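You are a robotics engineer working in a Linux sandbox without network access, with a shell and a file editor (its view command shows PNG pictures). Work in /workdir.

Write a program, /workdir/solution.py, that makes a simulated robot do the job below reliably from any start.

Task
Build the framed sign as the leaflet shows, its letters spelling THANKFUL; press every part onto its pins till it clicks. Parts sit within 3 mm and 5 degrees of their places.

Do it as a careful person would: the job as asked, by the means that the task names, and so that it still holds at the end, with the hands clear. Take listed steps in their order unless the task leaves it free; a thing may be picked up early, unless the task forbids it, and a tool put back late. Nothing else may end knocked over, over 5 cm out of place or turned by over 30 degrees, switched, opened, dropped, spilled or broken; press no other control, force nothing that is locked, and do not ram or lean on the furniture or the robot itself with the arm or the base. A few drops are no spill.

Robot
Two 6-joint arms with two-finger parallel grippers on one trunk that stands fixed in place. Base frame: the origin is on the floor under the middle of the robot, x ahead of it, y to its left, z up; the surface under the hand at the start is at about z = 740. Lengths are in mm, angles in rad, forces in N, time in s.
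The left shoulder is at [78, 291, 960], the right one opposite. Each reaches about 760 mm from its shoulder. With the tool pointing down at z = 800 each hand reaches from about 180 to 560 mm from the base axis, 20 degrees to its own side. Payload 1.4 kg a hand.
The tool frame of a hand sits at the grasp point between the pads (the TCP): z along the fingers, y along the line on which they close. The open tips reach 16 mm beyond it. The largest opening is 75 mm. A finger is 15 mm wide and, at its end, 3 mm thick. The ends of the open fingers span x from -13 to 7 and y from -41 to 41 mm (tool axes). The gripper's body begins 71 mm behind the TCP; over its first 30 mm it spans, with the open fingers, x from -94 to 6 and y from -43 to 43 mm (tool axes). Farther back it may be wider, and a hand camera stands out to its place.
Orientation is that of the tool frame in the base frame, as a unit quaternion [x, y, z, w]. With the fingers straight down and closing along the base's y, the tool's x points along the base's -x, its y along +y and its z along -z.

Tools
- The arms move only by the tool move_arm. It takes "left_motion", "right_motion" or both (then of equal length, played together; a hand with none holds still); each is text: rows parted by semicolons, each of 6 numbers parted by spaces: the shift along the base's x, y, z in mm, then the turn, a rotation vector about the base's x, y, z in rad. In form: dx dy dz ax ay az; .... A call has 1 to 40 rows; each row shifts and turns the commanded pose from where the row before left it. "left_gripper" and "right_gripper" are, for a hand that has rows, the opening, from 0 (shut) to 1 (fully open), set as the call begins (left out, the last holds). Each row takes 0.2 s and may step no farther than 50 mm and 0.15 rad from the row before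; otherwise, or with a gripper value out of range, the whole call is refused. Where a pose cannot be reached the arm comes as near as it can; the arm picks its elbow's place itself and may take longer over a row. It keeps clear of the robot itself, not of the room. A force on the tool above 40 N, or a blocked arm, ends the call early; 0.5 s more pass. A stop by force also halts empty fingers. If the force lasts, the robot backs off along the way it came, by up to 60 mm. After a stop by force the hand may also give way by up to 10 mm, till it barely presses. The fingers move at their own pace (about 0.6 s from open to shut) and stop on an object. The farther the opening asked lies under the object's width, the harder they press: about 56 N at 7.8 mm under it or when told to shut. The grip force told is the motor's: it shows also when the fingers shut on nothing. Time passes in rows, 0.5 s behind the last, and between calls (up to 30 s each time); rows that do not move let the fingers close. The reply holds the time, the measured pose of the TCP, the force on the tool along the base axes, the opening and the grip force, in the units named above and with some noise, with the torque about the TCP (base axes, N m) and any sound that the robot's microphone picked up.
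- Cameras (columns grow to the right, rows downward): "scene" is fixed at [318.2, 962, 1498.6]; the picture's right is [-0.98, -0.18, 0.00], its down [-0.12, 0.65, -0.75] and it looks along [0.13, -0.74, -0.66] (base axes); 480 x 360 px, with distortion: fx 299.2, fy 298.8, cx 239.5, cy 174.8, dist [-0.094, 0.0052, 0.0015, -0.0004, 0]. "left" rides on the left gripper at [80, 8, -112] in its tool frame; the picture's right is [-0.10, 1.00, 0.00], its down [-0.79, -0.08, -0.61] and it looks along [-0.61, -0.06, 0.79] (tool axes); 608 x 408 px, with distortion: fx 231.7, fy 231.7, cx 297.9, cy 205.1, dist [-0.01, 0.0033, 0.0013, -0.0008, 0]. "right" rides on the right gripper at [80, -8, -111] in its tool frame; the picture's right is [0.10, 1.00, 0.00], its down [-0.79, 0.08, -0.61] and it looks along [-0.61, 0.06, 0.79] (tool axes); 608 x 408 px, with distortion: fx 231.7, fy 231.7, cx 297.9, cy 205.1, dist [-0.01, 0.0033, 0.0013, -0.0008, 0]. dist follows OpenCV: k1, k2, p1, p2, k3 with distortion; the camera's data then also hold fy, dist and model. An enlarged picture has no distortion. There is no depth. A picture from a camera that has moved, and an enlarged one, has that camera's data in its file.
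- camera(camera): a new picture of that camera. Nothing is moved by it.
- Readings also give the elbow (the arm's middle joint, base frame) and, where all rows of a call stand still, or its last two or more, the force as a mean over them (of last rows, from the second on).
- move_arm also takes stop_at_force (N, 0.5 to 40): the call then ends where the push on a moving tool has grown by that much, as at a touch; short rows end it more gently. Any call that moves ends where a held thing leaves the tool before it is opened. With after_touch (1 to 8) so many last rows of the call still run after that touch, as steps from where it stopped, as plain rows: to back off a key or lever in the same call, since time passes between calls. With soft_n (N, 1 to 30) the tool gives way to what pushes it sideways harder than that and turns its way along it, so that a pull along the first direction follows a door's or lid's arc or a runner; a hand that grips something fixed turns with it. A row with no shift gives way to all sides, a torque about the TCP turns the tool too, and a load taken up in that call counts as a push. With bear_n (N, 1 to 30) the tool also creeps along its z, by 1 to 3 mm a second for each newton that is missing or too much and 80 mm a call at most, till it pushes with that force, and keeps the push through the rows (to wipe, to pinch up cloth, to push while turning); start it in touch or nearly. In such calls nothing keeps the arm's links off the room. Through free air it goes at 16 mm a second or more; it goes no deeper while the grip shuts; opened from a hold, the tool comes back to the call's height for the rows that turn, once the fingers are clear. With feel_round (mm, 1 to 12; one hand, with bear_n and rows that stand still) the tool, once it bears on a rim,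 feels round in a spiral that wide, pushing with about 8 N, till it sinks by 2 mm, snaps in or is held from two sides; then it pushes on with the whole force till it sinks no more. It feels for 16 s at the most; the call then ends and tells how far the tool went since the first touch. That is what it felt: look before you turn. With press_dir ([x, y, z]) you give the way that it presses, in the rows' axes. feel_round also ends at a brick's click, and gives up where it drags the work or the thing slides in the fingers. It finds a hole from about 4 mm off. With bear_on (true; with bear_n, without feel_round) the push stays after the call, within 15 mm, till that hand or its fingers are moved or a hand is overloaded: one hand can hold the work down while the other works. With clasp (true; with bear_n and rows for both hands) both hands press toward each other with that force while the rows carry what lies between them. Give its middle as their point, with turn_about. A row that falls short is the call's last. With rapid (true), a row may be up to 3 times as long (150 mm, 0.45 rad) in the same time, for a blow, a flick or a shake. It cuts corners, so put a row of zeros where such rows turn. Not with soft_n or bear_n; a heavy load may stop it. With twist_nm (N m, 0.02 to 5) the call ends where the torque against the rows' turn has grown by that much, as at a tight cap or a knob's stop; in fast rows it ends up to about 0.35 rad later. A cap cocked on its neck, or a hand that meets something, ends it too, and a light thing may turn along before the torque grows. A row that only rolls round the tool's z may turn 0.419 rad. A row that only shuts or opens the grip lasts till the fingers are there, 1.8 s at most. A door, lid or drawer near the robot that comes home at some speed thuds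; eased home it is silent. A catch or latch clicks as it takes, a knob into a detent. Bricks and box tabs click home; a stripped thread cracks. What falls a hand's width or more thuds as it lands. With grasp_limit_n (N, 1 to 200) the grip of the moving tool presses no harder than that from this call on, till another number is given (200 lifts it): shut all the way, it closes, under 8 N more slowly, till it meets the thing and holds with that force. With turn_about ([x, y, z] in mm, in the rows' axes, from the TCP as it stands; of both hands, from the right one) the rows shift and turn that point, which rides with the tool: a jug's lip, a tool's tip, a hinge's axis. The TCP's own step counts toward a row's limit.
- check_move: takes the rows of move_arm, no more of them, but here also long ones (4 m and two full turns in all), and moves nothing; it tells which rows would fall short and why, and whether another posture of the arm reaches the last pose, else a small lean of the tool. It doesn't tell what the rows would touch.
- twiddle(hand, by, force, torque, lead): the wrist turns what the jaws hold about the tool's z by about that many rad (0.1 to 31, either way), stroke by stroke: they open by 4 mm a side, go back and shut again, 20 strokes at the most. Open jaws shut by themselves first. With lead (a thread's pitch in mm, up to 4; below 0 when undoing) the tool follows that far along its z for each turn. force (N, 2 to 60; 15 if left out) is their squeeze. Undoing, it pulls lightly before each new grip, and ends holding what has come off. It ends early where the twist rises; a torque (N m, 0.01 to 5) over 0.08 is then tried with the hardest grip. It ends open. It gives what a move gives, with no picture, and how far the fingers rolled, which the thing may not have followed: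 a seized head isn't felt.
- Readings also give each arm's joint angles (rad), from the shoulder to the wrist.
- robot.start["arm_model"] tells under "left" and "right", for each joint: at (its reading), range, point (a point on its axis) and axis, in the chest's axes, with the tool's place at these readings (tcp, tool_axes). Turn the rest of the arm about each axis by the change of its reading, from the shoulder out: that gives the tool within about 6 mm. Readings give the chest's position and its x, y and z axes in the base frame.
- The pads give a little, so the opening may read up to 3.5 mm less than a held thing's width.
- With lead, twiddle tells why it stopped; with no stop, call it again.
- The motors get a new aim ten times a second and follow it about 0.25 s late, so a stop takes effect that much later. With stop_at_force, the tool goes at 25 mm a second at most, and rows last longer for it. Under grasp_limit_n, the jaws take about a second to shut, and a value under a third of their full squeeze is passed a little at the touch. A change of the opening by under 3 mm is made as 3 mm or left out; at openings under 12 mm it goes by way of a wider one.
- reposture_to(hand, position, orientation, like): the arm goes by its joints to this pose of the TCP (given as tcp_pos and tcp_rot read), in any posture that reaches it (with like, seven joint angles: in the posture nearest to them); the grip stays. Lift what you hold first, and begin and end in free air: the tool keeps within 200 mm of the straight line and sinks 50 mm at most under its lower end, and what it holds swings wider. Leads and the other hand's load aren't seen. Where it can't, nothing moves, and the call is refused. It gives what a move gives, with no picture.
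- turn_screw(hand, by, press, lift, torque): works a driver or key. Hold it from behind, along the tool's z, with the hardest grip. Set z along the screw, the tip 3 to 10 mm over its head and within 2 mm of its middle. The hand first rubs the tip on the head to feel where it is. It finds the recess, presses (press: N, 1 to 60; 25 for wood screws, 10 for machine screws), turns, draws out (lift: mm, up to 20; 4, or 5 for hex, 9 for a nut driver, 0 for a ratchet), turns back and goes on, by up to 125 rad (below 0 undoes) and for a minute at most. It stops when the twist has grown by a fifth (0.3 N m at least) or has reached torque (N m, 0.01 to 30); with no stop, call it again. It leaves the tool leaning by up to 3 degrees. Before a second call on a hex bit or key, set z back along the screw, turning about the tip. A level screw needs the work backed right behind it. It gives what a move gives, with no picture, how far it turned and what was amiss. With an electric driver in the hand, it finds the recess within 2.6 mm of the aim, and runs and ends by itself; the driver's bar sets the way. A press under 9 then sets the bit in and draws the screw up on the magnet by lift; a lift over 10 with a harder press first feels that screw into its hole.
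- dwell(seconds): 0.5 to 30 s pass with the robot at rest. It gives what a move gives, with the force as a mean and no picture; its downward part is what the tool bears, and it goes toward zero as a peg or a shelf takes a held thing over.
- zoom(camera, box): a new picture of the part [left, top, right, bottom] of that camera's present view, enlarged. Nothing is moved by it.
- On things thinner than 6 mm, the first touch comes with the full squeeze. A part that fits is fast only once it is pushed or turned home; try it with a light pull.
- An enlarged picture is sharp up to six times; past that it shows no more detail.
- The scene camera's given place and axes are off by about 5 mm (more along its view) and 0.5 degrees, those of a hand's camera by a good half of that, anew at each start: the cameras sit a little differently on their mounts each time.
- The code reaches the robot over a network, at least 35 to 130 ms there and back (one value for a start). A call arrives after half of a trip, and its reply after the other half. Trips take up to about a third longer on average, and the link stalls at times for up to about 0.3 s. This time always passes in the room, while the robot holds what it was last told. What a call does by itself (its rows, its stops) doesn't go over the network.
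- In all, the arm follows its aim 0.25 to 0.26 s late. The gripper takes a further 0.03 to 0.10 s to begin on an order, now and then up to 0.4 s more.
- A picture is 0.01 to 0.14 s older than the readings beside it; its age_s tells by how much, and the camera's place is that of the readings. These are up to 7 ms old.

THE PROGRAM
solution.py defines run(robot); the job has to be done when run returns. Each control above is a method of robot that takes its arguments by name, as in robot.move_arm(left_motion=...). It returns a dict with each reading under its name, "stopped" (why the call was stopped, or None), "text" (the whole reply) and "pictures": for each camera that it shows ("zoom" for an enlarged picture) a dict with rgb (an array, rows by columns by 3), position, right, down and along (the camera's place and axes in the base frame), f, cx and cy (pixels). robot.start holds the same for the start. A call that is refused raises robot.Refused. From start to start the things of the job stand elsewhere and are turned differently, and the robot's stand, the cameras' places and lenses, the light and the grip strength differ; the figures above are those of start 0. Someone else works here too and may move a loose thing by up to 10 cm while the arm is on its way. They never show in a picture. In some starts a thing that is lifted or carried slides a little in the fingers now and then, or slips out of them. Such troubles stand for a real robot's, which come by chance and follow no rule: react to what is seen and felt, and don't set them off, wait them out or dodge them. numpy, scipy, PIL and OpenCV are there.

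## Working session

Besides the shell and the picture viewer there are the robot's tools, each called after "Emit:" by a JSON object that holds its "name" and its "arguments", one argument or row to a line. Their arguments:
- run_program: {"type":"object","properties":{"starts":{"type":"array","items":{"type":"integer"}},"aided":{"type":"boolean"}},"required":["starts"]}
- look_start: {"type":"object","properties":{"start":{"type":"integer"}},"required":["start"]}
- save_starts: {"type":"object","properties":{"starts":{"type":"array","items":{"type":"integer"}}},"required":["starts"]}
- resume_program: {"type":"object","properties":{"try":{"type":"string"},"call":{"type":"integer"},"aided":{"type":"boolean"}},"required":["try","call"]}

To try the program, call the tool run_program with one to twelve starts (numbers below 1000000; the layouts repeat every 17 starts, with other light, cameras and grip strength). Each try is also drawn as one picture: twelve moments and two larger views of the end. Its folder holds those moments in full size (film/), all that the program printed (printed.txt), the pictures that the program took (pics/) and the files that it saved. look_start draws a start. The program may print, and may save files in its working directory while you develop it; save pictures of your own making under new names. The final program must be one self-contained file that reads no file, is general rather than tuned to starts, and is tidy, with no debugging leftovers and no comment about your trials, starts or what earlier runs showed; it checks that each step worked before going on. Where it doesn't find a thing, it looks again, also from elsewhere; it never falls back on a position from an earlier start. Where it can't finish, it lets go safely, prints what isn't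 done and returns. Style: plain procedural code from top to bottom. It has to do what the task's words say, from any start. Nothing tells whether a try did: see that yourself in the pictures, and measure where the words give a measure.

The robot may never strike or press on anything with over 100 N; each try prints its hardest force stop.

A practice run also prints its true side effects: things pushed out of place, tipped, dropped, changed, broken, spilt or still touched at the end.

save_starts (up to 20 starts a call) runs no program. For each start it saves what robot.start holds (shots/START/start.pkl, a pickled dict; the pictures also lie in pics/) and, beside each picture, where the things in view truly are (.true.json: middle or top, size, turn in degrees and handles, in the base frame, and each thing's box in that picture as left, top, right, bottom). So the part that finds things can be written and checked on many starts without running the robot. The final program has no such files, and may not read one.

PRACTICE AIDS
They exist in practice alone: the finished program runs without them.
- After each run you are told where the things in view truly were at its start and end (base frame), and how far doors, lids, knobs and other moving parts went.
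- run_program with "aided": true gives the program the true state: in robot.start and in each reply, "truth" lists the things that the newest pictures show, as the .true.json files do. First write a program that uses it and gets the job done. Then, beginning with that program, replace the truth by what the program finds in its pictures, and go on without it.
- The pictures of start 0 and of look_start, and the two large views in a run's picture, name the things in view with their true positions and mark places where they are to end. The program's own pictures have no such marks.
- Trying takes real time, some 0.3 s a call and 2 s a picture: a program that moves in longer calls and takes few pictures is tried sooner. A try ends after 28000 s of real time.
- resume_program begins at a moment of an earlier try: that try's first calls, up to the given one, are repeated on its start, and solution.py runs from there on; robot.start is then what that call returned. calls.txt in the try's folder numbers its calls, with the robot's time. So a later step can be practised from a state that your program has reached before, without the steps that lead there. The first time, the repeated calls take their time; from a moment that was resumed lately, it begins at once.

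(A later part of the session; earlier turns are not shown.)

Emit:
{"name": "run_program", "arguments": {
  "starts": [4,8],
  "aided": true
}}

```text
start 4: the program ran to its end; ended at 40 s after 58 calls; force stops 0; side effects: none; picture: runs/011_start4/film.png
truly, at the start (base frame, mm): sign board middle [514.0, -48.0, 751.0], turned -88.0 degrees; two-pin plank middle [283.0, 355.0, 749.0], turned -93.0 degrees; four-pin plank middle [559.0, 323.0, 749.0], turned -91.0 degrees; word plank middle [670.0, -50.0, 753.0], turned -90.0 degrees; long frame rail middle [397.0, 437.0, 753.0], turned -95.0 degrees; long frame rail middle [470.0, 400.0, 753.0], turned -86.0 degrees; short frame rail middle [560.0, -389.0, 753.0], turned 1.0 degrees; short frame rail middle [742.0, -315.0, 753.0], turned -60.0 degrees; t-shaped letter middle [493.0, -431.0, 745.0], turned -126.0 degrees; h-shaped letter middle [339.0, -644.0, 745.0], turned 67.0 degrees; a-shaped letter middle [319.0, -396.0, 745.0], turned 160.0 degrees; n-shaped letter middle [340.0, -68.0, 745.0], turned -105.0 degrees; k-shaped letter middle [330.0, -218.0, 745.0], turned 80.0 degrees; f-shaped letter middle [402.0, -437.0, 745.0], turned -65.0 degrees; u-shaped letter middle [462.0, -315.0, 745.0], turned 61.0 degrees; l-shaped letter middle [310.0, -303.0, 745.0], turned 161.0 degrees
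truly, at the end (base frame, mm): sign board middle [514.0, -48.0, 751.0], turned -88.0 degrees; two-pin plank middle [283.0, 355.0, 749.0], turned -93.0 degrees; four-pin plank middle [559.0, 323.0, 749.0], turned -91.0 degrees; word plank middle [670.0, -50.0, 753.0], turned -90.0 degrees; long frame rail middle [397.0, 437.0, 753.0], turned -95.0 degrees; long frame rail middle [470.0, 400.0, 753.0], turned -86.0 degrees; short frame rail middle [560.0, -389.0, 753.0], turned 1.0 degrees; short frame rail middle [742.0, -315.0, 753.0], turned -60.0 degrees; t-shaped letter middle [493.0, -431.0, 745.0], turned -126.0 degrees; h-shaped letter middle [339.0, -644.0, 745.0], turned 67.0 degrees; a-shaped letter middle [319.0, -396.0, 745.0], turned 160.0 degrees; n-shaped letter middle [340.0, -68.0, 745.0], turned -105.0 degrees; k-shaped letter middle [330.0, -218.0, 745.0], turned 80.0 degrees; f-shaped letter middle [402.0, -437.0, 745.0], turned -65.0 degrees; u-shaped letter middle [462.0, -315.0, 745.0], turned 61.0 degrees; l-shaped letter middle [310.0, -303.0, 745.0], turned 161.0 degrees
py", line 563, in travel
    reply = send(hand, in_rows([arms[hand]['command'], *path], step), **options)
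                       ~~~~~~~^^^^^^^^^^^^^^^^^^^^^^^^^^^^^^^^^^^^^^
  File "solution.py", line 514, in in_rows
    sizes = np.ones(count) if count < 3 else np.r_[.5, np.ones(count - 1), .5]
                                                       ~~~~~~~^^^^^^^^^^^
    a = empty(shape, dtype, order, device=device)
numpy._core._exceptions._ArrayMemoryError: Unable to allocate 3.12 TiB for an array with shape (429397595984,) and data type float64

real 55 s

start 8: the program did not end by itself; ended at 105 s after 98 calls; force stops 0; side effects: none; picture: runs/011_start8/film.png
truly, at the start (base frame, mm): sign board middle [504.0, 19.0, 751.0], turned -92.0 degrees; two-pin plank middle [546.0, 392.0, 749.0], turned -91.0 degrees; four-pin plank middle [743.0, 353.0, 749.0], turned 72.0 degrees; word plank middle [670.0, 0.0, 753.0], turned -90.0 degrees; long frame rail middle [341.0, 505.0, 753.0], turned 117.0 degrees; long frame rail middle [474.0, 425.0, 753.0], turned -84.0 degrees; short frame rail middle [389.0, -354.0, 753.0], turned -91.0 degrees; short frame rail middle [616.0, -338.0, 753.0], turned 0.0 degrees; t-shaped letter middle [348.0, -33.0, 745.0], turned -106.0 degrees; h-shaped letter middle [559.0, -294.0, 745.0], turned 174.0 degrees; a-shaped letter middle [395.0, -435.0, 745.0], turned -28.0 degrees; n-shaped letter middle [430.0, -239.0, 745.0], turned 113.0 degrees; k-shaped letter middle [300.0, -159.0, 745.0], turned 49.0 degrees; f-shaped letter middle [227.0, -235.0, 745.0], turned -92.0 degrees; u-shaped letter middle [244.0, -313.0, 745.0], turned 22.0 degrees; l-shaped letter middle [587.0, -525.0, 745.0], turned -91.0 degrees
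truly, at the end (base frame, mm): sign board middle [504.0, 19.0, 751.0], turned -92.0 degrees; two-pin plank middle [546.0, 392.0, 749.0], turned -91.0 degrees; four-pin plank middle [743.0, 353.0, 749.0], turned 72.0 degrees; word plank middle [670.0, 0.0, 753.0], turned -90.0 degrees; long frame rail middle [341.0, 505.0, 753.0], turned 117.0 degrees; long frame rail middle [474.0, 425.0, 753.0], turned -84.0 degrees; short frame rail middle [389.0, -354.0, 753.0], turned -91.0 degrees; short frame rail middle [616.0, -338.0, 753.0], turned 0.0 degrees; t-shaped letter middle [348.0, -33.0, 745.0], turned -106.0 degrees; h-shaped letter middle [559.0, -294.0, 745.0], turned 174.0 degrees; a-shaped letter middle [395.0, -435.0, 745.0], turned -28.0 degrees; n-shaped letter middle [430.0, -239.0, 745.0], turned 113.0 degrees; k-shaped letter middle [300.0, -159.0, 745.0], turned 49.0 degrees; f-shaped letter middle [227.0, -235.0, 745.0], turned -92.0 degrees; u-shaped letter middle [244.0, -313.0, 745.0], turned 22.0 degrees; l-shaped letter middle [587.0, -525.0, 745.0], turned -91.0 degrees
```

```bash
cd /workdir && ls && cat mk.sh && wc -l src/* dev/* && cat src/a_geo.py && cut -c1-200 src/b_kit.py
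```

```text
dev
mk.sh
pics
runs
shots
solution.py
src
start0
tmp
#!/bin/bash
cd /workdir; cat src/[a-y]_*.py dev/dbg.py "$@" > solution.py; python -c "import solution"
   91 src/a_geo.py
   98 src/b_kit.py
   70 src/c_arm.py
  196 src/d_fit.py
  132 src/e_move.py
  174 src/f_see.py
  339 src/g_find.py
   47 dev/dbg.py
   18 dev/e1.py
   30 dev/e2.py
   10 dev/e3.py
   85 dev/k0.py
   27 dev/m0.py
   35 dev/m1.py
    5 dev/mont.py
   36 dev/t1.py
   10 dev/t2.py
  148 dev/v0.py
 1551 total
import cv2
import numpy as np
from scipy.optimize import least_squares
from scipy.spatial.transform import Rotation

TABLE = 740.0
HANDS = ('left', 'right')
EYE = np.eye(4)


# ---------------------------------------------------------------- poses

def turn(v):
    return Rotation.from_rotvec(v).as_matrix()


def turn_of(R):
    return Rotation.from_matrix(R).as_rotvec()


def about(axis, angle):
    """Rotation matrices about the x, y or z axis (0, 1, 2) for any array of angles."""
    c, s = np.cos(angle), np.sin(angle)
    R = np.zeros(np.shape(angle) + (3, 3))
    i, j = (axis + 1) % 3, (axis + 2) % 3
    R[..., axis, axis], R[..., i, i], R[..., j, j], R[..., j, i], R[..., i, j] = 1, c, c, s, -s
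    return R


def pose(R, p):
    T = np.zeros(np.broadcast_shapes(np.shape(R)[:-2], np.shape(p)[:-1]) + (4, 4))
    T[..., :3, :3], T[..., :3, 3], T[..., 3, 3] = R, p, 1
    return T


def inv(T):
    R = np.swapaxes(T[..., :3, :3], -1, -2)
    return pose(R, -(R @ T[..., :3, 3:])[..., 0])


def flat(x, y, yaw=0.0, z=TABLE):
    return pose(about(2, yaw), np.stack(np.broadcast_arrays(x, y, z), -1))


def yaw_of(T):
    return np.arctan2(T[..., 1, 0], T[..., 0, 0])


def levelled(T, z=TABLE):
    return flat(T[0, 3], T[1, 3], yaw_of(T), z)


def raised(T, dz):
    return flat(0, 0, 0, dz) @ T


def place(T, P):
    """The points P, given in the frame T, in the frame that T is given in."""
    P = np.asarray(P, float)
    if P.ndim == 1:
        return T[..., :3, :3] @ P + T[..., :3, 3]
    return P @ np.swapaxes(T[..., :3, :3], -1, -2) + T[..., None, :3, 3]


def moved(T, d, pivot):
    """T shifted by d[:3] and turned by the rotation vector d[3:] about the pivot."""
    R = turn(d[3:])
    return pose(R, pivot + d[:3] - R @ pivot) @ T


def offset(A, B):
    """Shift and rotation vector that lead from the pose A to the pose B."""
    return np.r_[B[:3, 3] - A[:3, 3], turn_of(B[:3, :3] @ A[:3, :3].T)]


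def blend(A, B, s):
    return moved(A, offset(A, B) * s, A[:3, 3])


def wrap(a):
    return (a + np.pi) % (2 * np.pi) - np.pi


def norm(v):
    return np.linalg.norm(v, axis=-1)


def downward(p, yaw=0.0, tilt=0.0, roll=0.0):
    """Tool pose at p, rolled about its own axis, with the fingers leaning from straight down toward yaw."""
    return pose(about(2, yaw) @ about(1, -tilt) @ about(2, roll) @ np.diag([-1.0, 1, -1]), p)


# ---------------------------------------------------------------- the kit
# Each part is an outline with a height, holes (x, y, radius) and pins (x, y, radius, height), in mm.

def rect(a, b):
    return [(-a / 2, -b / 2), (a / 2, -b / 2), (a / 2, b / 2), (-a / 2, b / 2)]


def paired(items):
    return [(s * item[0],) + item[1:] for item in items for s in (-1, 1)]


def make_shape(loops, height, holes=(), pins=()):
    loops = [np.array(loop, float) for loop in loops]
    low, high = loops[0].min(0), loops[0].max(0)
    inside = np.zeros(((high - low + 24) * 4).astype(int)[::-1], np.uint8)
    cv2.fillPoly(inside, [np.round((loop - low + 12) * 64).astype(np.int32) for loop in loops], 1, shift=4)
    depth = (cv2.distanceTransform(inside, cv2.DIST_L2, 5) - cv2.distanceTransform(1 - inside, cv2.DIST_L2, 5)) / 4
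    holes, pins = np.array(holes, float).reshape(-1, 3), np.array(pins, float).reshape(-1, 4)
    top = height + max(pins[:, 3], default=0)
    box = np.array([(x, y, z) for z in (0, top) for x, y in rect(*(high - low)) + (low + high) / 2])
    return dict(loops=loops, h=height, top=top, holes=holes, pins=pins, low=low, high=high, depth=depth, box=box,
                radius=norm(loops[0]).max())


def depth_in(shape, xy):
    """How deep the points lie inside the outline; negative outside, down to about -12."""
    ij = np.round((xy - shape['low'] + 12) * 4).astype(int)
    rows, columns = shape['depth'].shape
    return shape['depth'][np.clip(ij[..., 1], 0, rows - 1), np.clip(ij[..., 0], 0, columns - 1)]


WORD = 'THANKFUL'
ARC = np.linspace(0, np.pi, 13)
LETTER_OUTLINES = {
    'T': [[(-4.5, -22), (4.5, -22), (4.5, 13), (16.5, 13), (16.5, 22), (-16.5, 22), (-16.5, 13), (-4.5, 13)]],
    'H': [[(-16.5, -22), (-7.5, -22), (-7.5, -4.5), (7.5, -4.5), (7.5, -22), (16.5, -22), (16.5, 22), (7.5, 22),
           (7.5, 4.5), (-7.5, 4.5), (-7.5, 22), (-16.5, 22)]],
    'A': [[(-17.5, -22), (-7.9, -22), (-5.9, -14), (5.9, -14), (7.9, -22), (17.5, -22), (5.6, 22), (-5.6, 22)],
          [(-3.9, -6), (0, 10), (3.9, -6)]],
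    'N': [[(-16.5, -22), (-7.5, -22), (-7.5, 4), (5.5, -22), (16.5, -22), (16.5, 22), (7.5, 22), (7.5, -4),
           (-5.5, 22), (-16.5, 22)]],
    'K': [[(-16, -22), (-7, -22), (-7, -9.2), (-2.5, -3.2), (6.5, -22), (16.4, -22), (3.5, 5), (16, 22), (5, 22),
           (-7, 5.9), (-7, 22), (-16, 22)]],
    'F': [[(-16.5, -22), (-7.5, -22), (-7.5, -5.5), (11.5, -5.5), (11.5, 3.5), (-7.5, 3.5), (-7.5, 13), (16.5, 13),
           (16.5, 22), (-16.5, 22)]],
    'U': [[(-16.5, 22), *zip(-16.5 * np.cos(ARC), -5.5 - 16.5 * np.sin(ARC)), (16.5, 22), (7.5, 22),
           *zip(7.5 * np.cos(ARC), -5.5 - 7.5 * np.sin(ARC)), (-7.5, 22)]],
    'L': [[(-16.5, -22), (16.5, -22), (16.5, -13), (-7.5, -13), (-7.5, 22), (-16.5, 22)]]}
LETTER_HOLES = {'T': [(0, 16.5), (0, -16.5)], 'H': [(-12, 15), (12, -15)], 'A': [(0, 16.3), (0, -10)],
                'N': [(-12, 15), (12, -15)], 'K': [(-11.5, 15), (-11.5, -15)], 'F': [(10, 17.5), (-12, -15)],
                'U': [(-12, 14), (12, 14)], 'L': [(-12, 15), (10, -17.5)]}
LETTER_AT = {letter: (i - 3.5) * 38 for i, letter in enumerate(WORD)}
SPRIG = np.array([
    (-50.7, 8.0), (-46.0, 3.2), (-39.7, -0.6), (-34.4, -2.6), (-29.3, -3.3), (-23.8, -2.7), (-18.8, -1.0),
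    (-18.2, -2.0), (-23.6, -5.1), (-28.8, -9.4), (-32.7, -14.5), (-26.7, -15.4), (-19.4, -14.9), (-12.9, -13.1),
    (-6.9, -9.5), (-1.7, -3.6), (7.0, -4.5), (7.2, -5.2), (2.3, -9.2), (-2.0, -14.8), (-4.7, -21.0), (2.6, -20.4),
    (10.1, -17.9), (15.5, -14.1), (18.9, -10.0), (21.0, -5.9), (29.7, -6.7), (29.9, -7.6), (25.9, -11.4),
    (22.9, -15.8), (21.2, -20.0), (27.6, -19.0), (33.9, -16.2), (38.1, -12.4), (40.9, -8.0), (46.3, -8.6),
    (48.1, -7.8), (48.9, -5.8), (47.9, -4.0), (46.6, -3.4), (26.6, -1.0), (24.7, 4.8), (21.2, 9.7), (16.6, 13.2),
    (10.6, 15.9), (5.2, 17.0), (6.3, 11.5), (9.1, 5.4), (12.5, 1.0), (12.0, 0.5), (3.5, 1.3), (1.7, 6.5),
    (-1.7, 11.4), (-6.4, 15.0), (-13.0, 17.9), (-19.7, 19.0), (-18.5, 14.2), (-15.4, 8.4), (-11.8, 3.9),
    (-12.3, 3.3), (-18.2, 4.1), (-22.9, 7.9), (-27.8, 10.3), (-33.4, 11.5), (-39.5, 11.3), (-45.9, 10.0)])
HEART_SIDE = [(21.1 * np.sin(t) ** 3, 3.3 + 1.32 * (13 * np.cos(t) - 5 * np.cos(2 * t) - 2 * np.cos(3 * t) - np.cos(4 * t)))
              for t in np.radians(np.arange(150, 29, -12))]
HEART = [(0, -18.2), *HEART_SIDE, (0, 11.5), *[(-x, y) for x, y in HEART_SIDE[::-1]]]

SHAPES = {
    'board': make_shape([rect(360, 210)], 10, pins=paired([
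        (120, 94, 3, 11.5), (120, -94, 3, 11.5), (169, 75, 3, 11.5), (169, -75, 3, 11.5),
        (120, 69.33, 3, 8.5), (135, 12, 3, 8.5), (147, -70.33, 3, 8.5)])),
    'top plank': make_shape([rect(314, 54.4)], 9.6, paired([(120, 14, 3.35)]), paired([(10, 6, 1.8, 7.5)])),
    'bottom plank': make_shape([rect(314, 54.4)], 9.6, paired([(147, -15, 3.35)]),
                               paired([(115, 5.1, 1.8, 7.5), (67.85, 6.95, 1.8, 7.5)])),
    'word plank': make_shape([rect(314, 54.3)], 17.6, pins=[(LETTER_AT[letter] + x, y, 1.8, 7.5)
                                                            for letter in WORD for x, y in LETTER_HOLES[letter]]),
    'long rail': make_shape([rect(314, 21.8)], 24.9, paired([(120, 0, 3.4)])),
    'short rail': make_shape([rect(210, 21.8)], 24.9, paired([(75, 0, 3.4)])),
    'left sprig': make_shape([SPRIG], 9.9, [(-30.7, 4, 2.2), (16.4, 5.8, 2.2)]),
    'right sprig': make_shape([SPRIG[::-1] * (-1, 1)], 9.9, [(30.7, 4, 2.2), (-16.4, 5.8, 2.2)]),
    'heart': make_shape([HEART], 9.8, paired([(10, 6.25, 2.2)])),
    **{letter: make_shape(LETTER_OUTLINES[letter], 10.8, [(x, y, 2.2) for x, y in LETTER_HOLES[letter]])
       for letter in WORD}}
REVERSIBLE = ('long rail', 'short rail', 'H', 'N')

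# The leaflet's steps: each part with its place on the board (x, y, turn, height of its underside).
STEPS = [
    [('top plank', flat(0, 55.33, 0, 10)), ('bottom plank', flat(0, -55.33, 0, 10))],
    [('word plank', flat(0, 0, 0, 10))],
    [('long rail', flat(0, 94, 0, 10)), ('long rail', flat(0, -94, 0, 10))],
    [('short rail', flat(-169, 0, np.pi / 2, 10)), ('short rail', flat(169, 0, np.pi / 2, 10))],
    [(letter, flat(LETTER_AT[letter], 0, 0, 27.8)) for letter in WORD[:4]],
    [(letter, flat(LETTER_AT[letter], 0, 0, 27.8)) for letter in WORD[4:]],
    [('left sprig', flat(-84.3, -54.2, 0, 19.8)), ('right sprig', flat(84.3, -54.2, 0, 19.8))],
    [('heart', flat(0, 55.08, 0, 19.8))]]
SEATS = [seat for step in STEPS for seat in step]
KIT = ['board'] + [kind for kind, _ in SEATS]
```

```bash
cd /workdir && cat src/c_arm.py src/d_fit.py src/e_move.py
```

```text
# ---------------------------------------------------------------- arm model

BASE = {'left': np.array([60.0, 300, 960]), 'right': np.array([60.0, -300, 960])}
UPPER, FORE, WRIST, SHOULDER = 264.0, np.array([245.0, 0, 60]), 74.0, 20.0
HAND = np.array([44.0, 0, 166.3])
TOOL_AXES = np.array([[0.0, 0, 1], [0, 1, 0], [-1, 0, 0]])
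STRAIGHT = np.arctan2(FORE[2], FORE[0])
JOINT_LOW = np.array([-2.0, -1.2, STRAIGHT, -1.53, -1.53, -2.055])
JOINT_HIGH = np.array([2.0, 2.0, 2.9, 1.53, 1.53, 2.055])
# Spread of the arm's errors: joint offsets, joint sag, base pose, tool pose.
ERROR_SPREAD = np.array([.01, .03, .03, .07, .04, .07, 0, .02, .02, .02, .02, .01,
                         20, 20, 15, .015, .02, .005, 1, 1, 1, .006, .006, .006])

robot = None
arms = {}


def chain(hand, q):
    """Tool pose at the joint angles q, and the tool's lever about each joint under gravity."""
    R1 = about(2, q[..., 0])
    R2 = R1 @ about(1, q[..., 1])
    R3 = R2 @ about(1, q[..., 2] - np.pi / 2)
    R4 = R3 @ about(1, q[..., 3])
    R5 = R4 @ about(2, q[..., 4])
    R = R5 @ about(0, q[..., 5]) @ TOOL_AXES
    p2 = BASE[hand] + SHOULDER * R1[..., 0]
    p3 = p2 + UPPER * R2[..., 2]
    p4 = p3 + R3 @ FORE
    p5 = p4 + WRIST * R4[..., 0]
    p = p5 + R @ HAND
    axes = np.stack([R1[..., 2], R1[..., 1], R1[..., 1], R1[..., 1], R4[..., 2], R5[..., 0]], -2)
    lever = np.cross(axes, p[..., None, :] - np.stack([p2, p2, p3, p4, p5, p5], -2))[..., 2]
    return pose(R, p), lever / 300


def joints(hand, T):
    """Joint angles for the tool pose T, and how many mm the arm could still stretch."""
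    w = place(T, -HAND) - BASE[hand]
    q1 = np.arctan2(w[..., 1], w[..., 0])
    M = about(2, -q1) @ T[..., :3, :3] @ TOOL_AXES.T
    pitch = np.arctan2(-M[..., 2, 0], M[..., 0, 0])
    pitch = np.where(pitch < -1.5, pitch + 2 * np.pi, pitch)
    r = norm(w[..., :2]) - SHOULDER - WRIST * np.cos(pitch)
    z = w[..., 2] + WRIST * np.sin(pitch)
    fore, span = norm(FORE), np.hypot(r, z)
    bend = np.arccos(np.clip((span ** 2 - UPPER ** 2 - fore ** 2) / (2 * UPPER * fore), -1, 1))
    q2 = np.arctan2(r, z) - np.arctan2(fore * np.sin(bend), UPPER + fore * np.cos(bend))
    q3 = bend + STRAIGHT
    q = [q1, q2, q3, pitch - q2 - q3 + np.pi / 2, np.arcsin(np.clip(M[..., 1, 0], -1, 1)),
         np.arctan2(-M[..., 1, 2], M[..., 1, 1])]
    return np.stack(q, -1), UPPER + fore - span


def true_pose(hand, read, x=None):
    """Where the tool truly is when its pose is read as given; x holds the arm's errors."""
    x = arms[hand]['error'] if x is None else x
    q = joints(hand, read)[0]
    nominal, lever = chain(hand, q)
    T = chain(hand, q + x[:6] + x[6:12] * lever)[0] @ inv(nominal) @ read
    return moved(T, x[12:18], BASE[hand]) @ pose(turn(x[21:]), x[18:21])


def read_pose(hand, T, rounds=4):
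    """The pose to command so that the tool truly comes to T."""
    read = T
    for _ in range(rounds):
        read = read @ inv(true_pose(hand, read)) @ T
    return read


# ---------------------------------------------------------------- fitting shapes to pictures
# A picture holds its pixels, focal length f, centre c, camera pose T and a mask of the gripper.

OUTLINE, CREASE, FOOT, UPRIGHT, HOLE, PIN = range(6)
EDGE_WEIGHT = np.array([1, .7, .3, .5, 1, .8])


def project(picture, X):
    Y = place(inv(picture['T']), X)
    return picture['c'] + picture['f'] * Y[..., :2] / np.maximum(Y[..., 2:], 1), Y[..., 2]


def in_view(picture, X, border=4):
    uv, depth = project(picture, X)
    rows, columns = picture['mask'].shape
    ok = (depth > 20) & (uv > border).all(-1) & (uv[..., 0] < columns - border - 1) & (uv[..., 1] < rows - border - 1)
    ok[ok] = ~picture['mask'][uv[ok][:, 1].astype(int), uv[ok][:, 0].astype(int)]
    return ok


def hidden(shape, eye, P, margin):
    """Which of the points P the shape hides from the eye, all in the shape's frame."""
    ray = eye - P
    rise = np.maximum(ray[:, 2], 1e-3)
    near, far = np.clip(-P[:, 2] / rise, 0, 1), np.clip((shape['h'] - P[:, 2]) / rise, 0, 1)
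    t = near[:, None] + (far - near)[:, None] * np.linspace(0, 1, 12)
    out = (depth_in(shape, P[:, None, :2] + t[..., None] * ray[:, None, :2]).max(1) > -margin) & (far - near > 1e-3)
    if len(shape['pins']):
        to_pin = shape['pins'][None, :, :2] - P[:, None, :2]
        t = (to_pin * ray[:, None, :2]).sum(2) / ((ray[:, :2] ** 2).sum(1)[:, None] + 1e-9)
        t = np.clip(t, ((shape['h'] - P[:, 2]) / rise)[:, None],
                    (shape['h'] + shape['pins'][:, 3] - P[:, 2:]) / rise[:, None])
        crossing = norm(to_pin - t[..., None] * ray[:, None, :2]) < shape['pins'][:, 2] + .3
        out |= (crossing & (t > 0) & (norm(to_pin) > shape['pins'][:, 2] + .1)).any(1)
    return out


def edges(shape, eye, step):
    """Rows of point, tangent and kind along the shape's edges that face the eye."""
    rows, height = [], shape['h']

    def add(xy, z, tangent, kind):
        row = np.empty((len(xy), 7))
        row[:, :2], row[:, 2], row[:, 3:6], row[:, 6] = xy, z, tangent, kind
        rows.append(row)

    for loop in shape['loops']:
        side = np.roll(loop, -1, 0) - loop
        length = norm(side)
        tangent = np.c_[side / length[:, None], np.zeros(len(loop))]
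        before = np.roll(tangent, 1, 0)
        facing = (eye[0] - loop[:, 0]) * tangent[:, 1] > (eye[1] - loop[:, 1]) * tangent[:, 0]
        sharp = (tangent * before).sum(1) < .8
        starts = np.r_[0, np.cumsum(length)]
        along = np.arange(step / 2, starts[-1], step)
        i = np.searchsorted(starts, along) - 1
        along -= starts[i]
        keep = ~(sharp[i] & (along < .5) | np.roll(sharp, -1)[i] & (length[i] - along < .5))
        i, along = i[keep], along[keep]
        xy = loop[i] + tangent[i, :2] * along[:, None]
        add(xy, height, tangent[i], np.where(facing[i], CREASE, OUTLINE))
        add(xy[facing[i]], 0, tangent[i][facing[i]], FOOT)
        corners = loop[sharp & (np.cross(before, tangent)[:, 2] > 0) & (facing != np.roll(facing, 1))]
        z = np.arange(step / 2 + .5, height - .5, step)
        add(np.repeat(corners, len(z), 0), np.tile(z, len(corners)), (0, 0, 1), UPRIGHT)
    angle = np.arange(16) * np.pi / 8
    for x, y, radius in shape['holes']:
        add((x, y) + radius * np.c_[np.cos(angle), np.sin(angle)], height,
            np.c_[np.sin(angle), -np.cos(angle), 0 * angle], HOLE)
    if len(shape['pins']):
        pins = np.repeat(shape['pins'], 12, 0)
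        angle = np.tile([-1.57] * 4 + [1.57] * 4 + [-.8, -.27, .27, .8], len(shape['pins']))
        angle += np.arctan2(eye[1] - pins[:, 1], eye[0] - pins[:, 0])
        up = np.tile([.12, .28, .44, .6] * 2 + [0] * 4, len(shape['pins']))
        add(pins[:, :2] + pins[:, 2:3] * np.c_[np.cos(angle), np.sin(angle)], height + up * pins[:, 3],
            np.where(up[:, None] > 0, (0, 0, 1), np.c_[-np.sin(angle), np.cos(angle), 0 * angle]), PIN)
    return np.vstack(rows)


def solid(items, others=()):
    """Model of a rigid group of (kind, pose) items: gives the edge samples that a picture shows of it."""
    def model(T, picture, spacing=7.0):
        eye = picture['T'][:3, 3]
        group = [(SHAPES[kind], T @ Ti) for kind, Ti in items]
        rows = [np.empty((0, 8))]
        shown = []
        for i, (shape, W) in enumerate(group + [(SHAPES[kind], W) for kind, W in others]):
            uv, depth = project(picture, place(W, shape['box']))
            low, high = uv.min(0) - 6, uv.max(0) + 6
            if depth.max() < 20 or (high < 0).any() or (low > picture['mask'].shape[::-1]).any():
                continue
            shown.append((i, shape, inv(W), low, high))
            if i < len(group):
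                local = place(inv(W), eye)
                distance = norm(local - np.r_[np.clip(local[:2], shape['low'], shape['high']), shape['h']])
                E = edges(shape, local, np.clip(spacing * distance / picture['f'], .8, 6))
                rows.append(np.c_[place(W, E[:, :3]), E[:, 3:6] @ W[:3, :3].T, E[:, 6], np.full(len(E), i)])
        S = np.vstack(rows)
        S = S[in_view(picture, S[:, :3])]
        uv, keep = project(picture, S[:, :3])[0], np.ones(len(S), bool)
        for i, shape, back, low, high in shown:
            k = keep & (uv > low).all(1) & (uv < high).all(1)
            if k.any():
                keep[k] = ~hidden(shape, place(back, eye), place(back, S[k, :3]), -.35 if i < len(group) else 1)
        return S[keep]
    return model


def profiles(picture, S, reach, pivot):
    """Edge strength across each sample, and how many pixels the sample moves across with the pose."""
    X = S[:, :3]
    uv, depth = project(picture, X)
    tangent = project(picture, X + .1 * S[:, 3:6])[0] - uv
    tangent /= norm(tangent)[:, None] + 1e-9
    normal = np.c_[-tangent[:, 1], tangent[:, 0]]
    line = uv[:, None] + np.arange(-reach - 1, reach + 2)[:, None] * normal[:, None]
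    colour = sum(cv2.remap(picture['pixels'], (line + k * tangent[:, None]).astype(np.float32), None,
                           cv2.INTER_LINEAR, borderMode=cv2.BORDER_REPLICATE) for k in (-1.5, 0, 1.5)) / 3
    change = colour[:, 2:] - colour[:, :-2]
    light = change.mean(2, keepdims=True)
    strength = np.sqrt(light[..., 0] ** 2 + 3 * ((change - light) ** 2).sum(2))
    strength /= 10 * np.sqrt(colour.mean((1, 2)))[:, None] + 20
    slope = np.c_[normal, -((uv - picture['c']) * normal).sum(1) / picture['f']] * (picture['f'] / depth)[:, None]
    slope = slope @ picture['T'][:3, :3].T
    return strength, np.c_[slope, np.cross(X - pivot, slope)]


def nearest_edge(strength, expected, width):
    """Offset in pixels of the edge found near each expected offset, and how clear it is (0 to 1)."""
    reach, row = strength.shape[1] // 2, np.arange(len(strength))
    middle = strength[:, 1:-1]
    peak = np.where((middle >= strength[:, :-2]) & (middle > strength[:, 2:]), middle, 0)
    i = (peak / (peak + .1) * np.exp(-.5 * ((np.arange(1 - reach, reach) - expected[:, None]) / width) ** 2)).argmax(1)
    a, b, c = strength[row, i], strength[row, i + 1], strength[row, i + 2]
    return (i + 1 - reach + np.clip(.5 * (a - c) / np.minimum(a - 2 * b + c, -1e-6), -.5, .5),
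            np.clip((peak[row, i] - .025) / .08, 0, 1))


def search(model, T, spread, pictures, pivot):
    """Random search, coarse to fine, for the change of pose that lays most samples on edges."""
    rng, strengths, slopes = np.random.default_rng(0), [], []
    for picture in pictures:
        S = model(T, picture, 10.0)
        if len(S):
            S = S[rng.permutation(len(S))[:400 // len(pictures)]]
            sway = norm(profiles(picture, S, 1, pivot)[1] * spread)
            reach = int(np.clip(2.5 * np.percentile(sway, 90) + 4, 6, 120))
            strength, J = profiles(picture, S, reach, pivot)
            strength = np.maximum(strength - .02, 0)
            strengths.append(np.pad(strength / (strength + .1), ((0, 0), (120 - reach, 120 - reach))))
            slopes.append(J)
    if not slopes:
        return np.zeros(6)
    strength, J = np.vstack(strengths).astype(np.float32), np.vstack(slopes)
    blur = max(np.sqrt(((J * spread) ** 2).sum(1).mean()) / 5, 1)
    tries = np.vstack([np.zeros(6), rng.normal(size=(2500, 6)) * spread * 1.2])
    while True:
        soft = cv2.GaussianBlur(cv2.dilate(strength, np.ones((1, 2 * int(blur / 2) + 1))), (0, 1), blur * .7)
        hits = soft[np.arange(len(J)), np.clip(tries @ J.T + 120.5, 0, 240).astype(int)].mean(1)
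        best = tries[np.argsort(.002 * ((tries / spread) ** 2).sum(1) - hits)[:60]]
        if blur < .9:
            return best[0]
        scatter = np.linalg.inv(J.T @ J / len(J) / (blur * .45) ** 2 + np.diag(4 / spread ** 2))
        parents = best[rng.integers(0, 60, 1200) // rng.integers(1, 4, 1200)]
        tries = np.vstack([best, parents + rng.normal(size=(1200, 6)) @ np.linalg.cholesky(scatter).T])
        blur *= .72


def fit(model, guess, spread, pictures, pivot=None):
    """Pose near the guess at which the model lies on the pictures' edges, and how well it does."""
    spread = np.array(spread, float)
    pivot = guess[:3, 3] if pivot is None else np.asarray(pivot, float)
    d = search(model, guess, spread, pictures, pivot)
    for width in (2.5, 1.5, 1.2):
        seen = [(picture, model(moved(guess, d, pivot), picture)) for picture in pictures]
        seen = [(S, *profiles(picture, S, 8, pivot + d[:3])) for picture, S in seen if len(S)]
        if sum(len(S) for S, _, _ in seen) < 20:
            return dict(T=guess, score=0.0, marks=0.0, good=0, count=0)
        S, strength, J = (np.vstack(column) for column in zip(*seen))
        kind, step = S[:, 6].astype(int), np.zeros(6)
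        for _ in range(5):
            found, clear = nearest_edge(strength, J @ step, width * 1.3)
            miss = found - J @ step
            weighted = (J * (clear * EDGE_WEIGHT[kind] / (1 + (2 * miss / width) ** 2) ** 2)[:, None]).T / 1.5 ** 2
            information = weighted @ J
            step += np.linalg.solve(information + np.diag(spread ** -2), weighted @ miss - (d + step) / spread ** 2)
        d = np.r_[d[:3] + step[:3], turn_of(turn(step[3:]) @ turn(d[3:]))]
    found, clear = nearest_edge(strength, J @ step, 1.5)
    good = (np.abs(found - J @ step) < 1.2) & (clear > .2)
    marks = kind >= HOLE
    return dict(T=moved(guess, d, pivot), pivot=pivot + d[:3], information=information, count=len(good),
                good=good.sum(), score=np.average(good, weights=EDGE_WEIGHT[kind]),
                marks=(good * clear)[marks].mean() if marks.any() else 0.0,
                error=np.sqrt(np.diag(np.linalg.inv(information + np.diag(spread ** -2)))))


# ---------------------------------------------------------------- moving

# One finger's silhouette (x, y outward from its pad, z in the tool frame), and convex bodies around the gripper.
TIP = 16.0
FINGER_EDGE = np.array([(7.8, 27.9, -62.8), (6.6, 7.6, -11.2), (6.5, 2.95, 15.6), (7.2, 1.75, 15.35), (5.95, 0, 16.2),
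                        (-4.75, 0, 16.1), (-28.9, 0, -12)])
FINGER_BODIES = [np.vstack([FINGER_EDGE[1:], (-4.75, 3, 15.6), (6.6, 0, -11.2), (-24, 5, -11.2)]),
                 np.array([(6.6, 7.6, -11.2), (6.6, 0, -11.2), (-28.9, 0, -12), (-24, 5, -11.2), (7.8, 28.5, -62),
                           (7.8, 0, -62), (-72, 0, -62), (-40, 24, -62), (7.8, 16, -100)])]
HOUSING = np.array([(x, y, z) for x in (-94, 9) for y in (-47, 47) for z in (-62, -122)], float)
FULL_GAP = 75.0


def take_readings(reply):
    for hand, arm in arms.items():
        arm['read'] = pose(Rotation.from_quat(reply[hand + '_tcp_rot']).as_matrix(), reply[hand + '_tcp_pos'])
        arm['gap'], arm['force'] = reply[hand + '_finger_gap'], np.array(reply[hand + '_force'])
    return reply


def tool_pose(hand):
    return true_pose(hand, arms[hand]['read'])


def margin(hand, T):
    """How far, roughly in mm, the arm stays from the limits of its reach and joints at the true poses T."""
    worst = np.inf
    for W in (T, read_pose(hand, T, 2)):
        q, slack = joints(hand, W)
        room = np.minimum(q - JOINT_LOW, JOINT_HIGH - q)
        room[..., 2] = JOINT_HIGH[2] - q[..., 2]
        worst = np.minimum(worst, np.minimum(slack, 150 * room.min(-1)))
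    return worst


def send(hand, poses, gap=None, **options):
    """Play the poses, as they are to be read, one a row. The reply of a call that ended early has 'short' set."""
    arm = arms[hand]
    if gap is not None:
        options[hand + '_gripper'] = float(np.clip(gap / FULL_GAP, 0, 1))
    for first in range(0, len(poses), 40):
        chunk = [arm['command'], *poses[first:first + 40]]
        rows = ';'.join(' '.join('%.5f' % v for v in offset(a, b)) for a, b in zip(chunk, chunk[1:]))
        reply = take_readings(robot.move_arm(**{hand + '_motion': rows}, **options))
        reply['short'] = bool(reply['stopped']) or 'out of reach' in reply['text']
        arm['command'] = arm['read'] if reply['short'] else chunk[-1]
        if reply['short']:
            break
    return reply


def in_rows(poses, step):
    """The dense path cut into rows of at most step mm, which ease in and out."""
    poses = np.array(poses)
    spin = turn_of(poses[1:, :3, :3] @ np.swapaxes(poses[:-1, :3, :3], 1, 2))
    length = np.r_[0, np.cumsum(np.maximum(norm(np.diff(poses[:, :3, 3], axis=0)), 330 * norm(spin)) + 1e-9)]
    count = int(length[-1] / step) + 1
    sizes = np.ones(count) if count < 3 else np.r_[.5, np.ones(count - 1), .5]
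    at = np.interp(np.cumsum(sizes) / sizes.sum() * length[-1], length, np.arange(len(poses)))
    index = np.minimum(at.astype(int), len(poses) - 2)
    return [blend(poses[i], poses[i + 1], s - i) for i, s in zip(index, at)]


def go_straight(hand, T, step=15.0, **options):
    return send(hand, in_rows([arms[hand]['command'], read_pose(hand, T)], step), **options)


def set_gap(hand, gap, **options):
    return send(hand, [arms[hand]['command']] * 3, gap, **options)


def pulled_in(hand, poses):
    """The poses, with those beyond the arm's limits drawn toward its shoulder."""
    for _ in range(40):
        bad = margin(hand, poses) < 1
        if not bad.any():
            break
        inward = BASE[hand][:2] - poses[bad, :2, 3]
        poses[bad, :2, 3] += 3 * inward / norm(inward)[:, None]
    return poses


def swing(hand, A, B, count=40):
    """Path from A to B round the arm's base, turning the tool the way that its wrist can follow."""
    qa, qb = joints(hand, A)[0], joints(hand, B)[0]
    spin = qb[0] - qa[0] - (qb[5] - qa[5])
    spin += wrap(np.arctan2(B[1, 1], B[0, 1]) - np.arctan2(A[1, 1], A[0, 1]) - spin)
    s = np.linspace(0, 1, count)
    R = about(2, s * spin) @ turn(s[:, None] * turn_of(about(2, -spin) @ B[:3, :3] @ A[:3, :3].T)) @ A[:3, :3]
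    if np.abs(np.diff(joints(hand, pose(R, A[:3, 3] + np.outer(s, B[:3, 3] - A[:3, 3])))[0][:, 5])).max() > 1 \
            or min(-A[2, 2], -B[2, 2]) < np.cos(.75):
        R = chain(hand, qa + np.outer(s, qb - qa))[0][:, :3, :3]
    a, b = A[:3, 3] - BASE[hand], B[:3, 3] - BASE[hand]
    angle = np.interp(s, (0, 1), (np.arctan2(a[1], a[0]), np.arctan2(b[1], b[0])))
    radius = np.interp(s, (0, 1), (norm(a[:2]), norm(b[:2])))
    poses = pose(R, BASE[hand] + np.c_[radius * np.cos(angle), radius * np.sin(angle), a[2] + s * (b[2] - a[2])])
    poses[1:-1] = pulled_in(hand, poses[1:-1])
    return poses


def travel(hand, T, height=TABLE + 75, step=38.0, **options):
    """Up to the given height of the grasp point, across, and down to the true pose T."""
    start = true_pose(hand, arms[hand]['command'])
    above = [raised(W, max(height - W[2, 3], 0)) for W in (start, T)]
    above = [pulled_in(hand, W[None].copy())[0] if W[2, 3] > E[2, 3] else E for W, E in zip(above, (start, T))]
    path = read_pose(hand, np.array([*swing(hand, *above), T]))
    reply = send(hand, in_rows([arms[hand]['command'], *path], step), **options)
    if not reply['short'] and norm(offset(arms[hand]['read'], arms[hand]['command'])[:3]) > 12:
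        arms[hand]['command'] = arms[hand]['read']
    return reply


def around_base(hand, radius, bearing, z, tilt=0.0, roll=0.0):
    """A tool pose in polar terms about the hand's shoulder; bearings grow toward the robot's middle."""
    side = 1 if hand == 'right' else -1
    xy = BASE[hand][:2] + radius * np.array([np.cos(bearing), side * np.sin(bearing)])
    return downward(np.r_[xy, z], side * bearing, tilt, side * roll)


def park(hand):
    if not arms[hand]['parked']:
        travel(hand, around_base(hand, 240, -.9, 950))
        arms[hand]['parked'] = True


def bring(hand, T, **options):
    """Travel to T with the other arm out of the way."""
    park(HANDS[hand == 'left'])
    arms[hand]['parked'] = False
    return travel(hand, T, **options)
```

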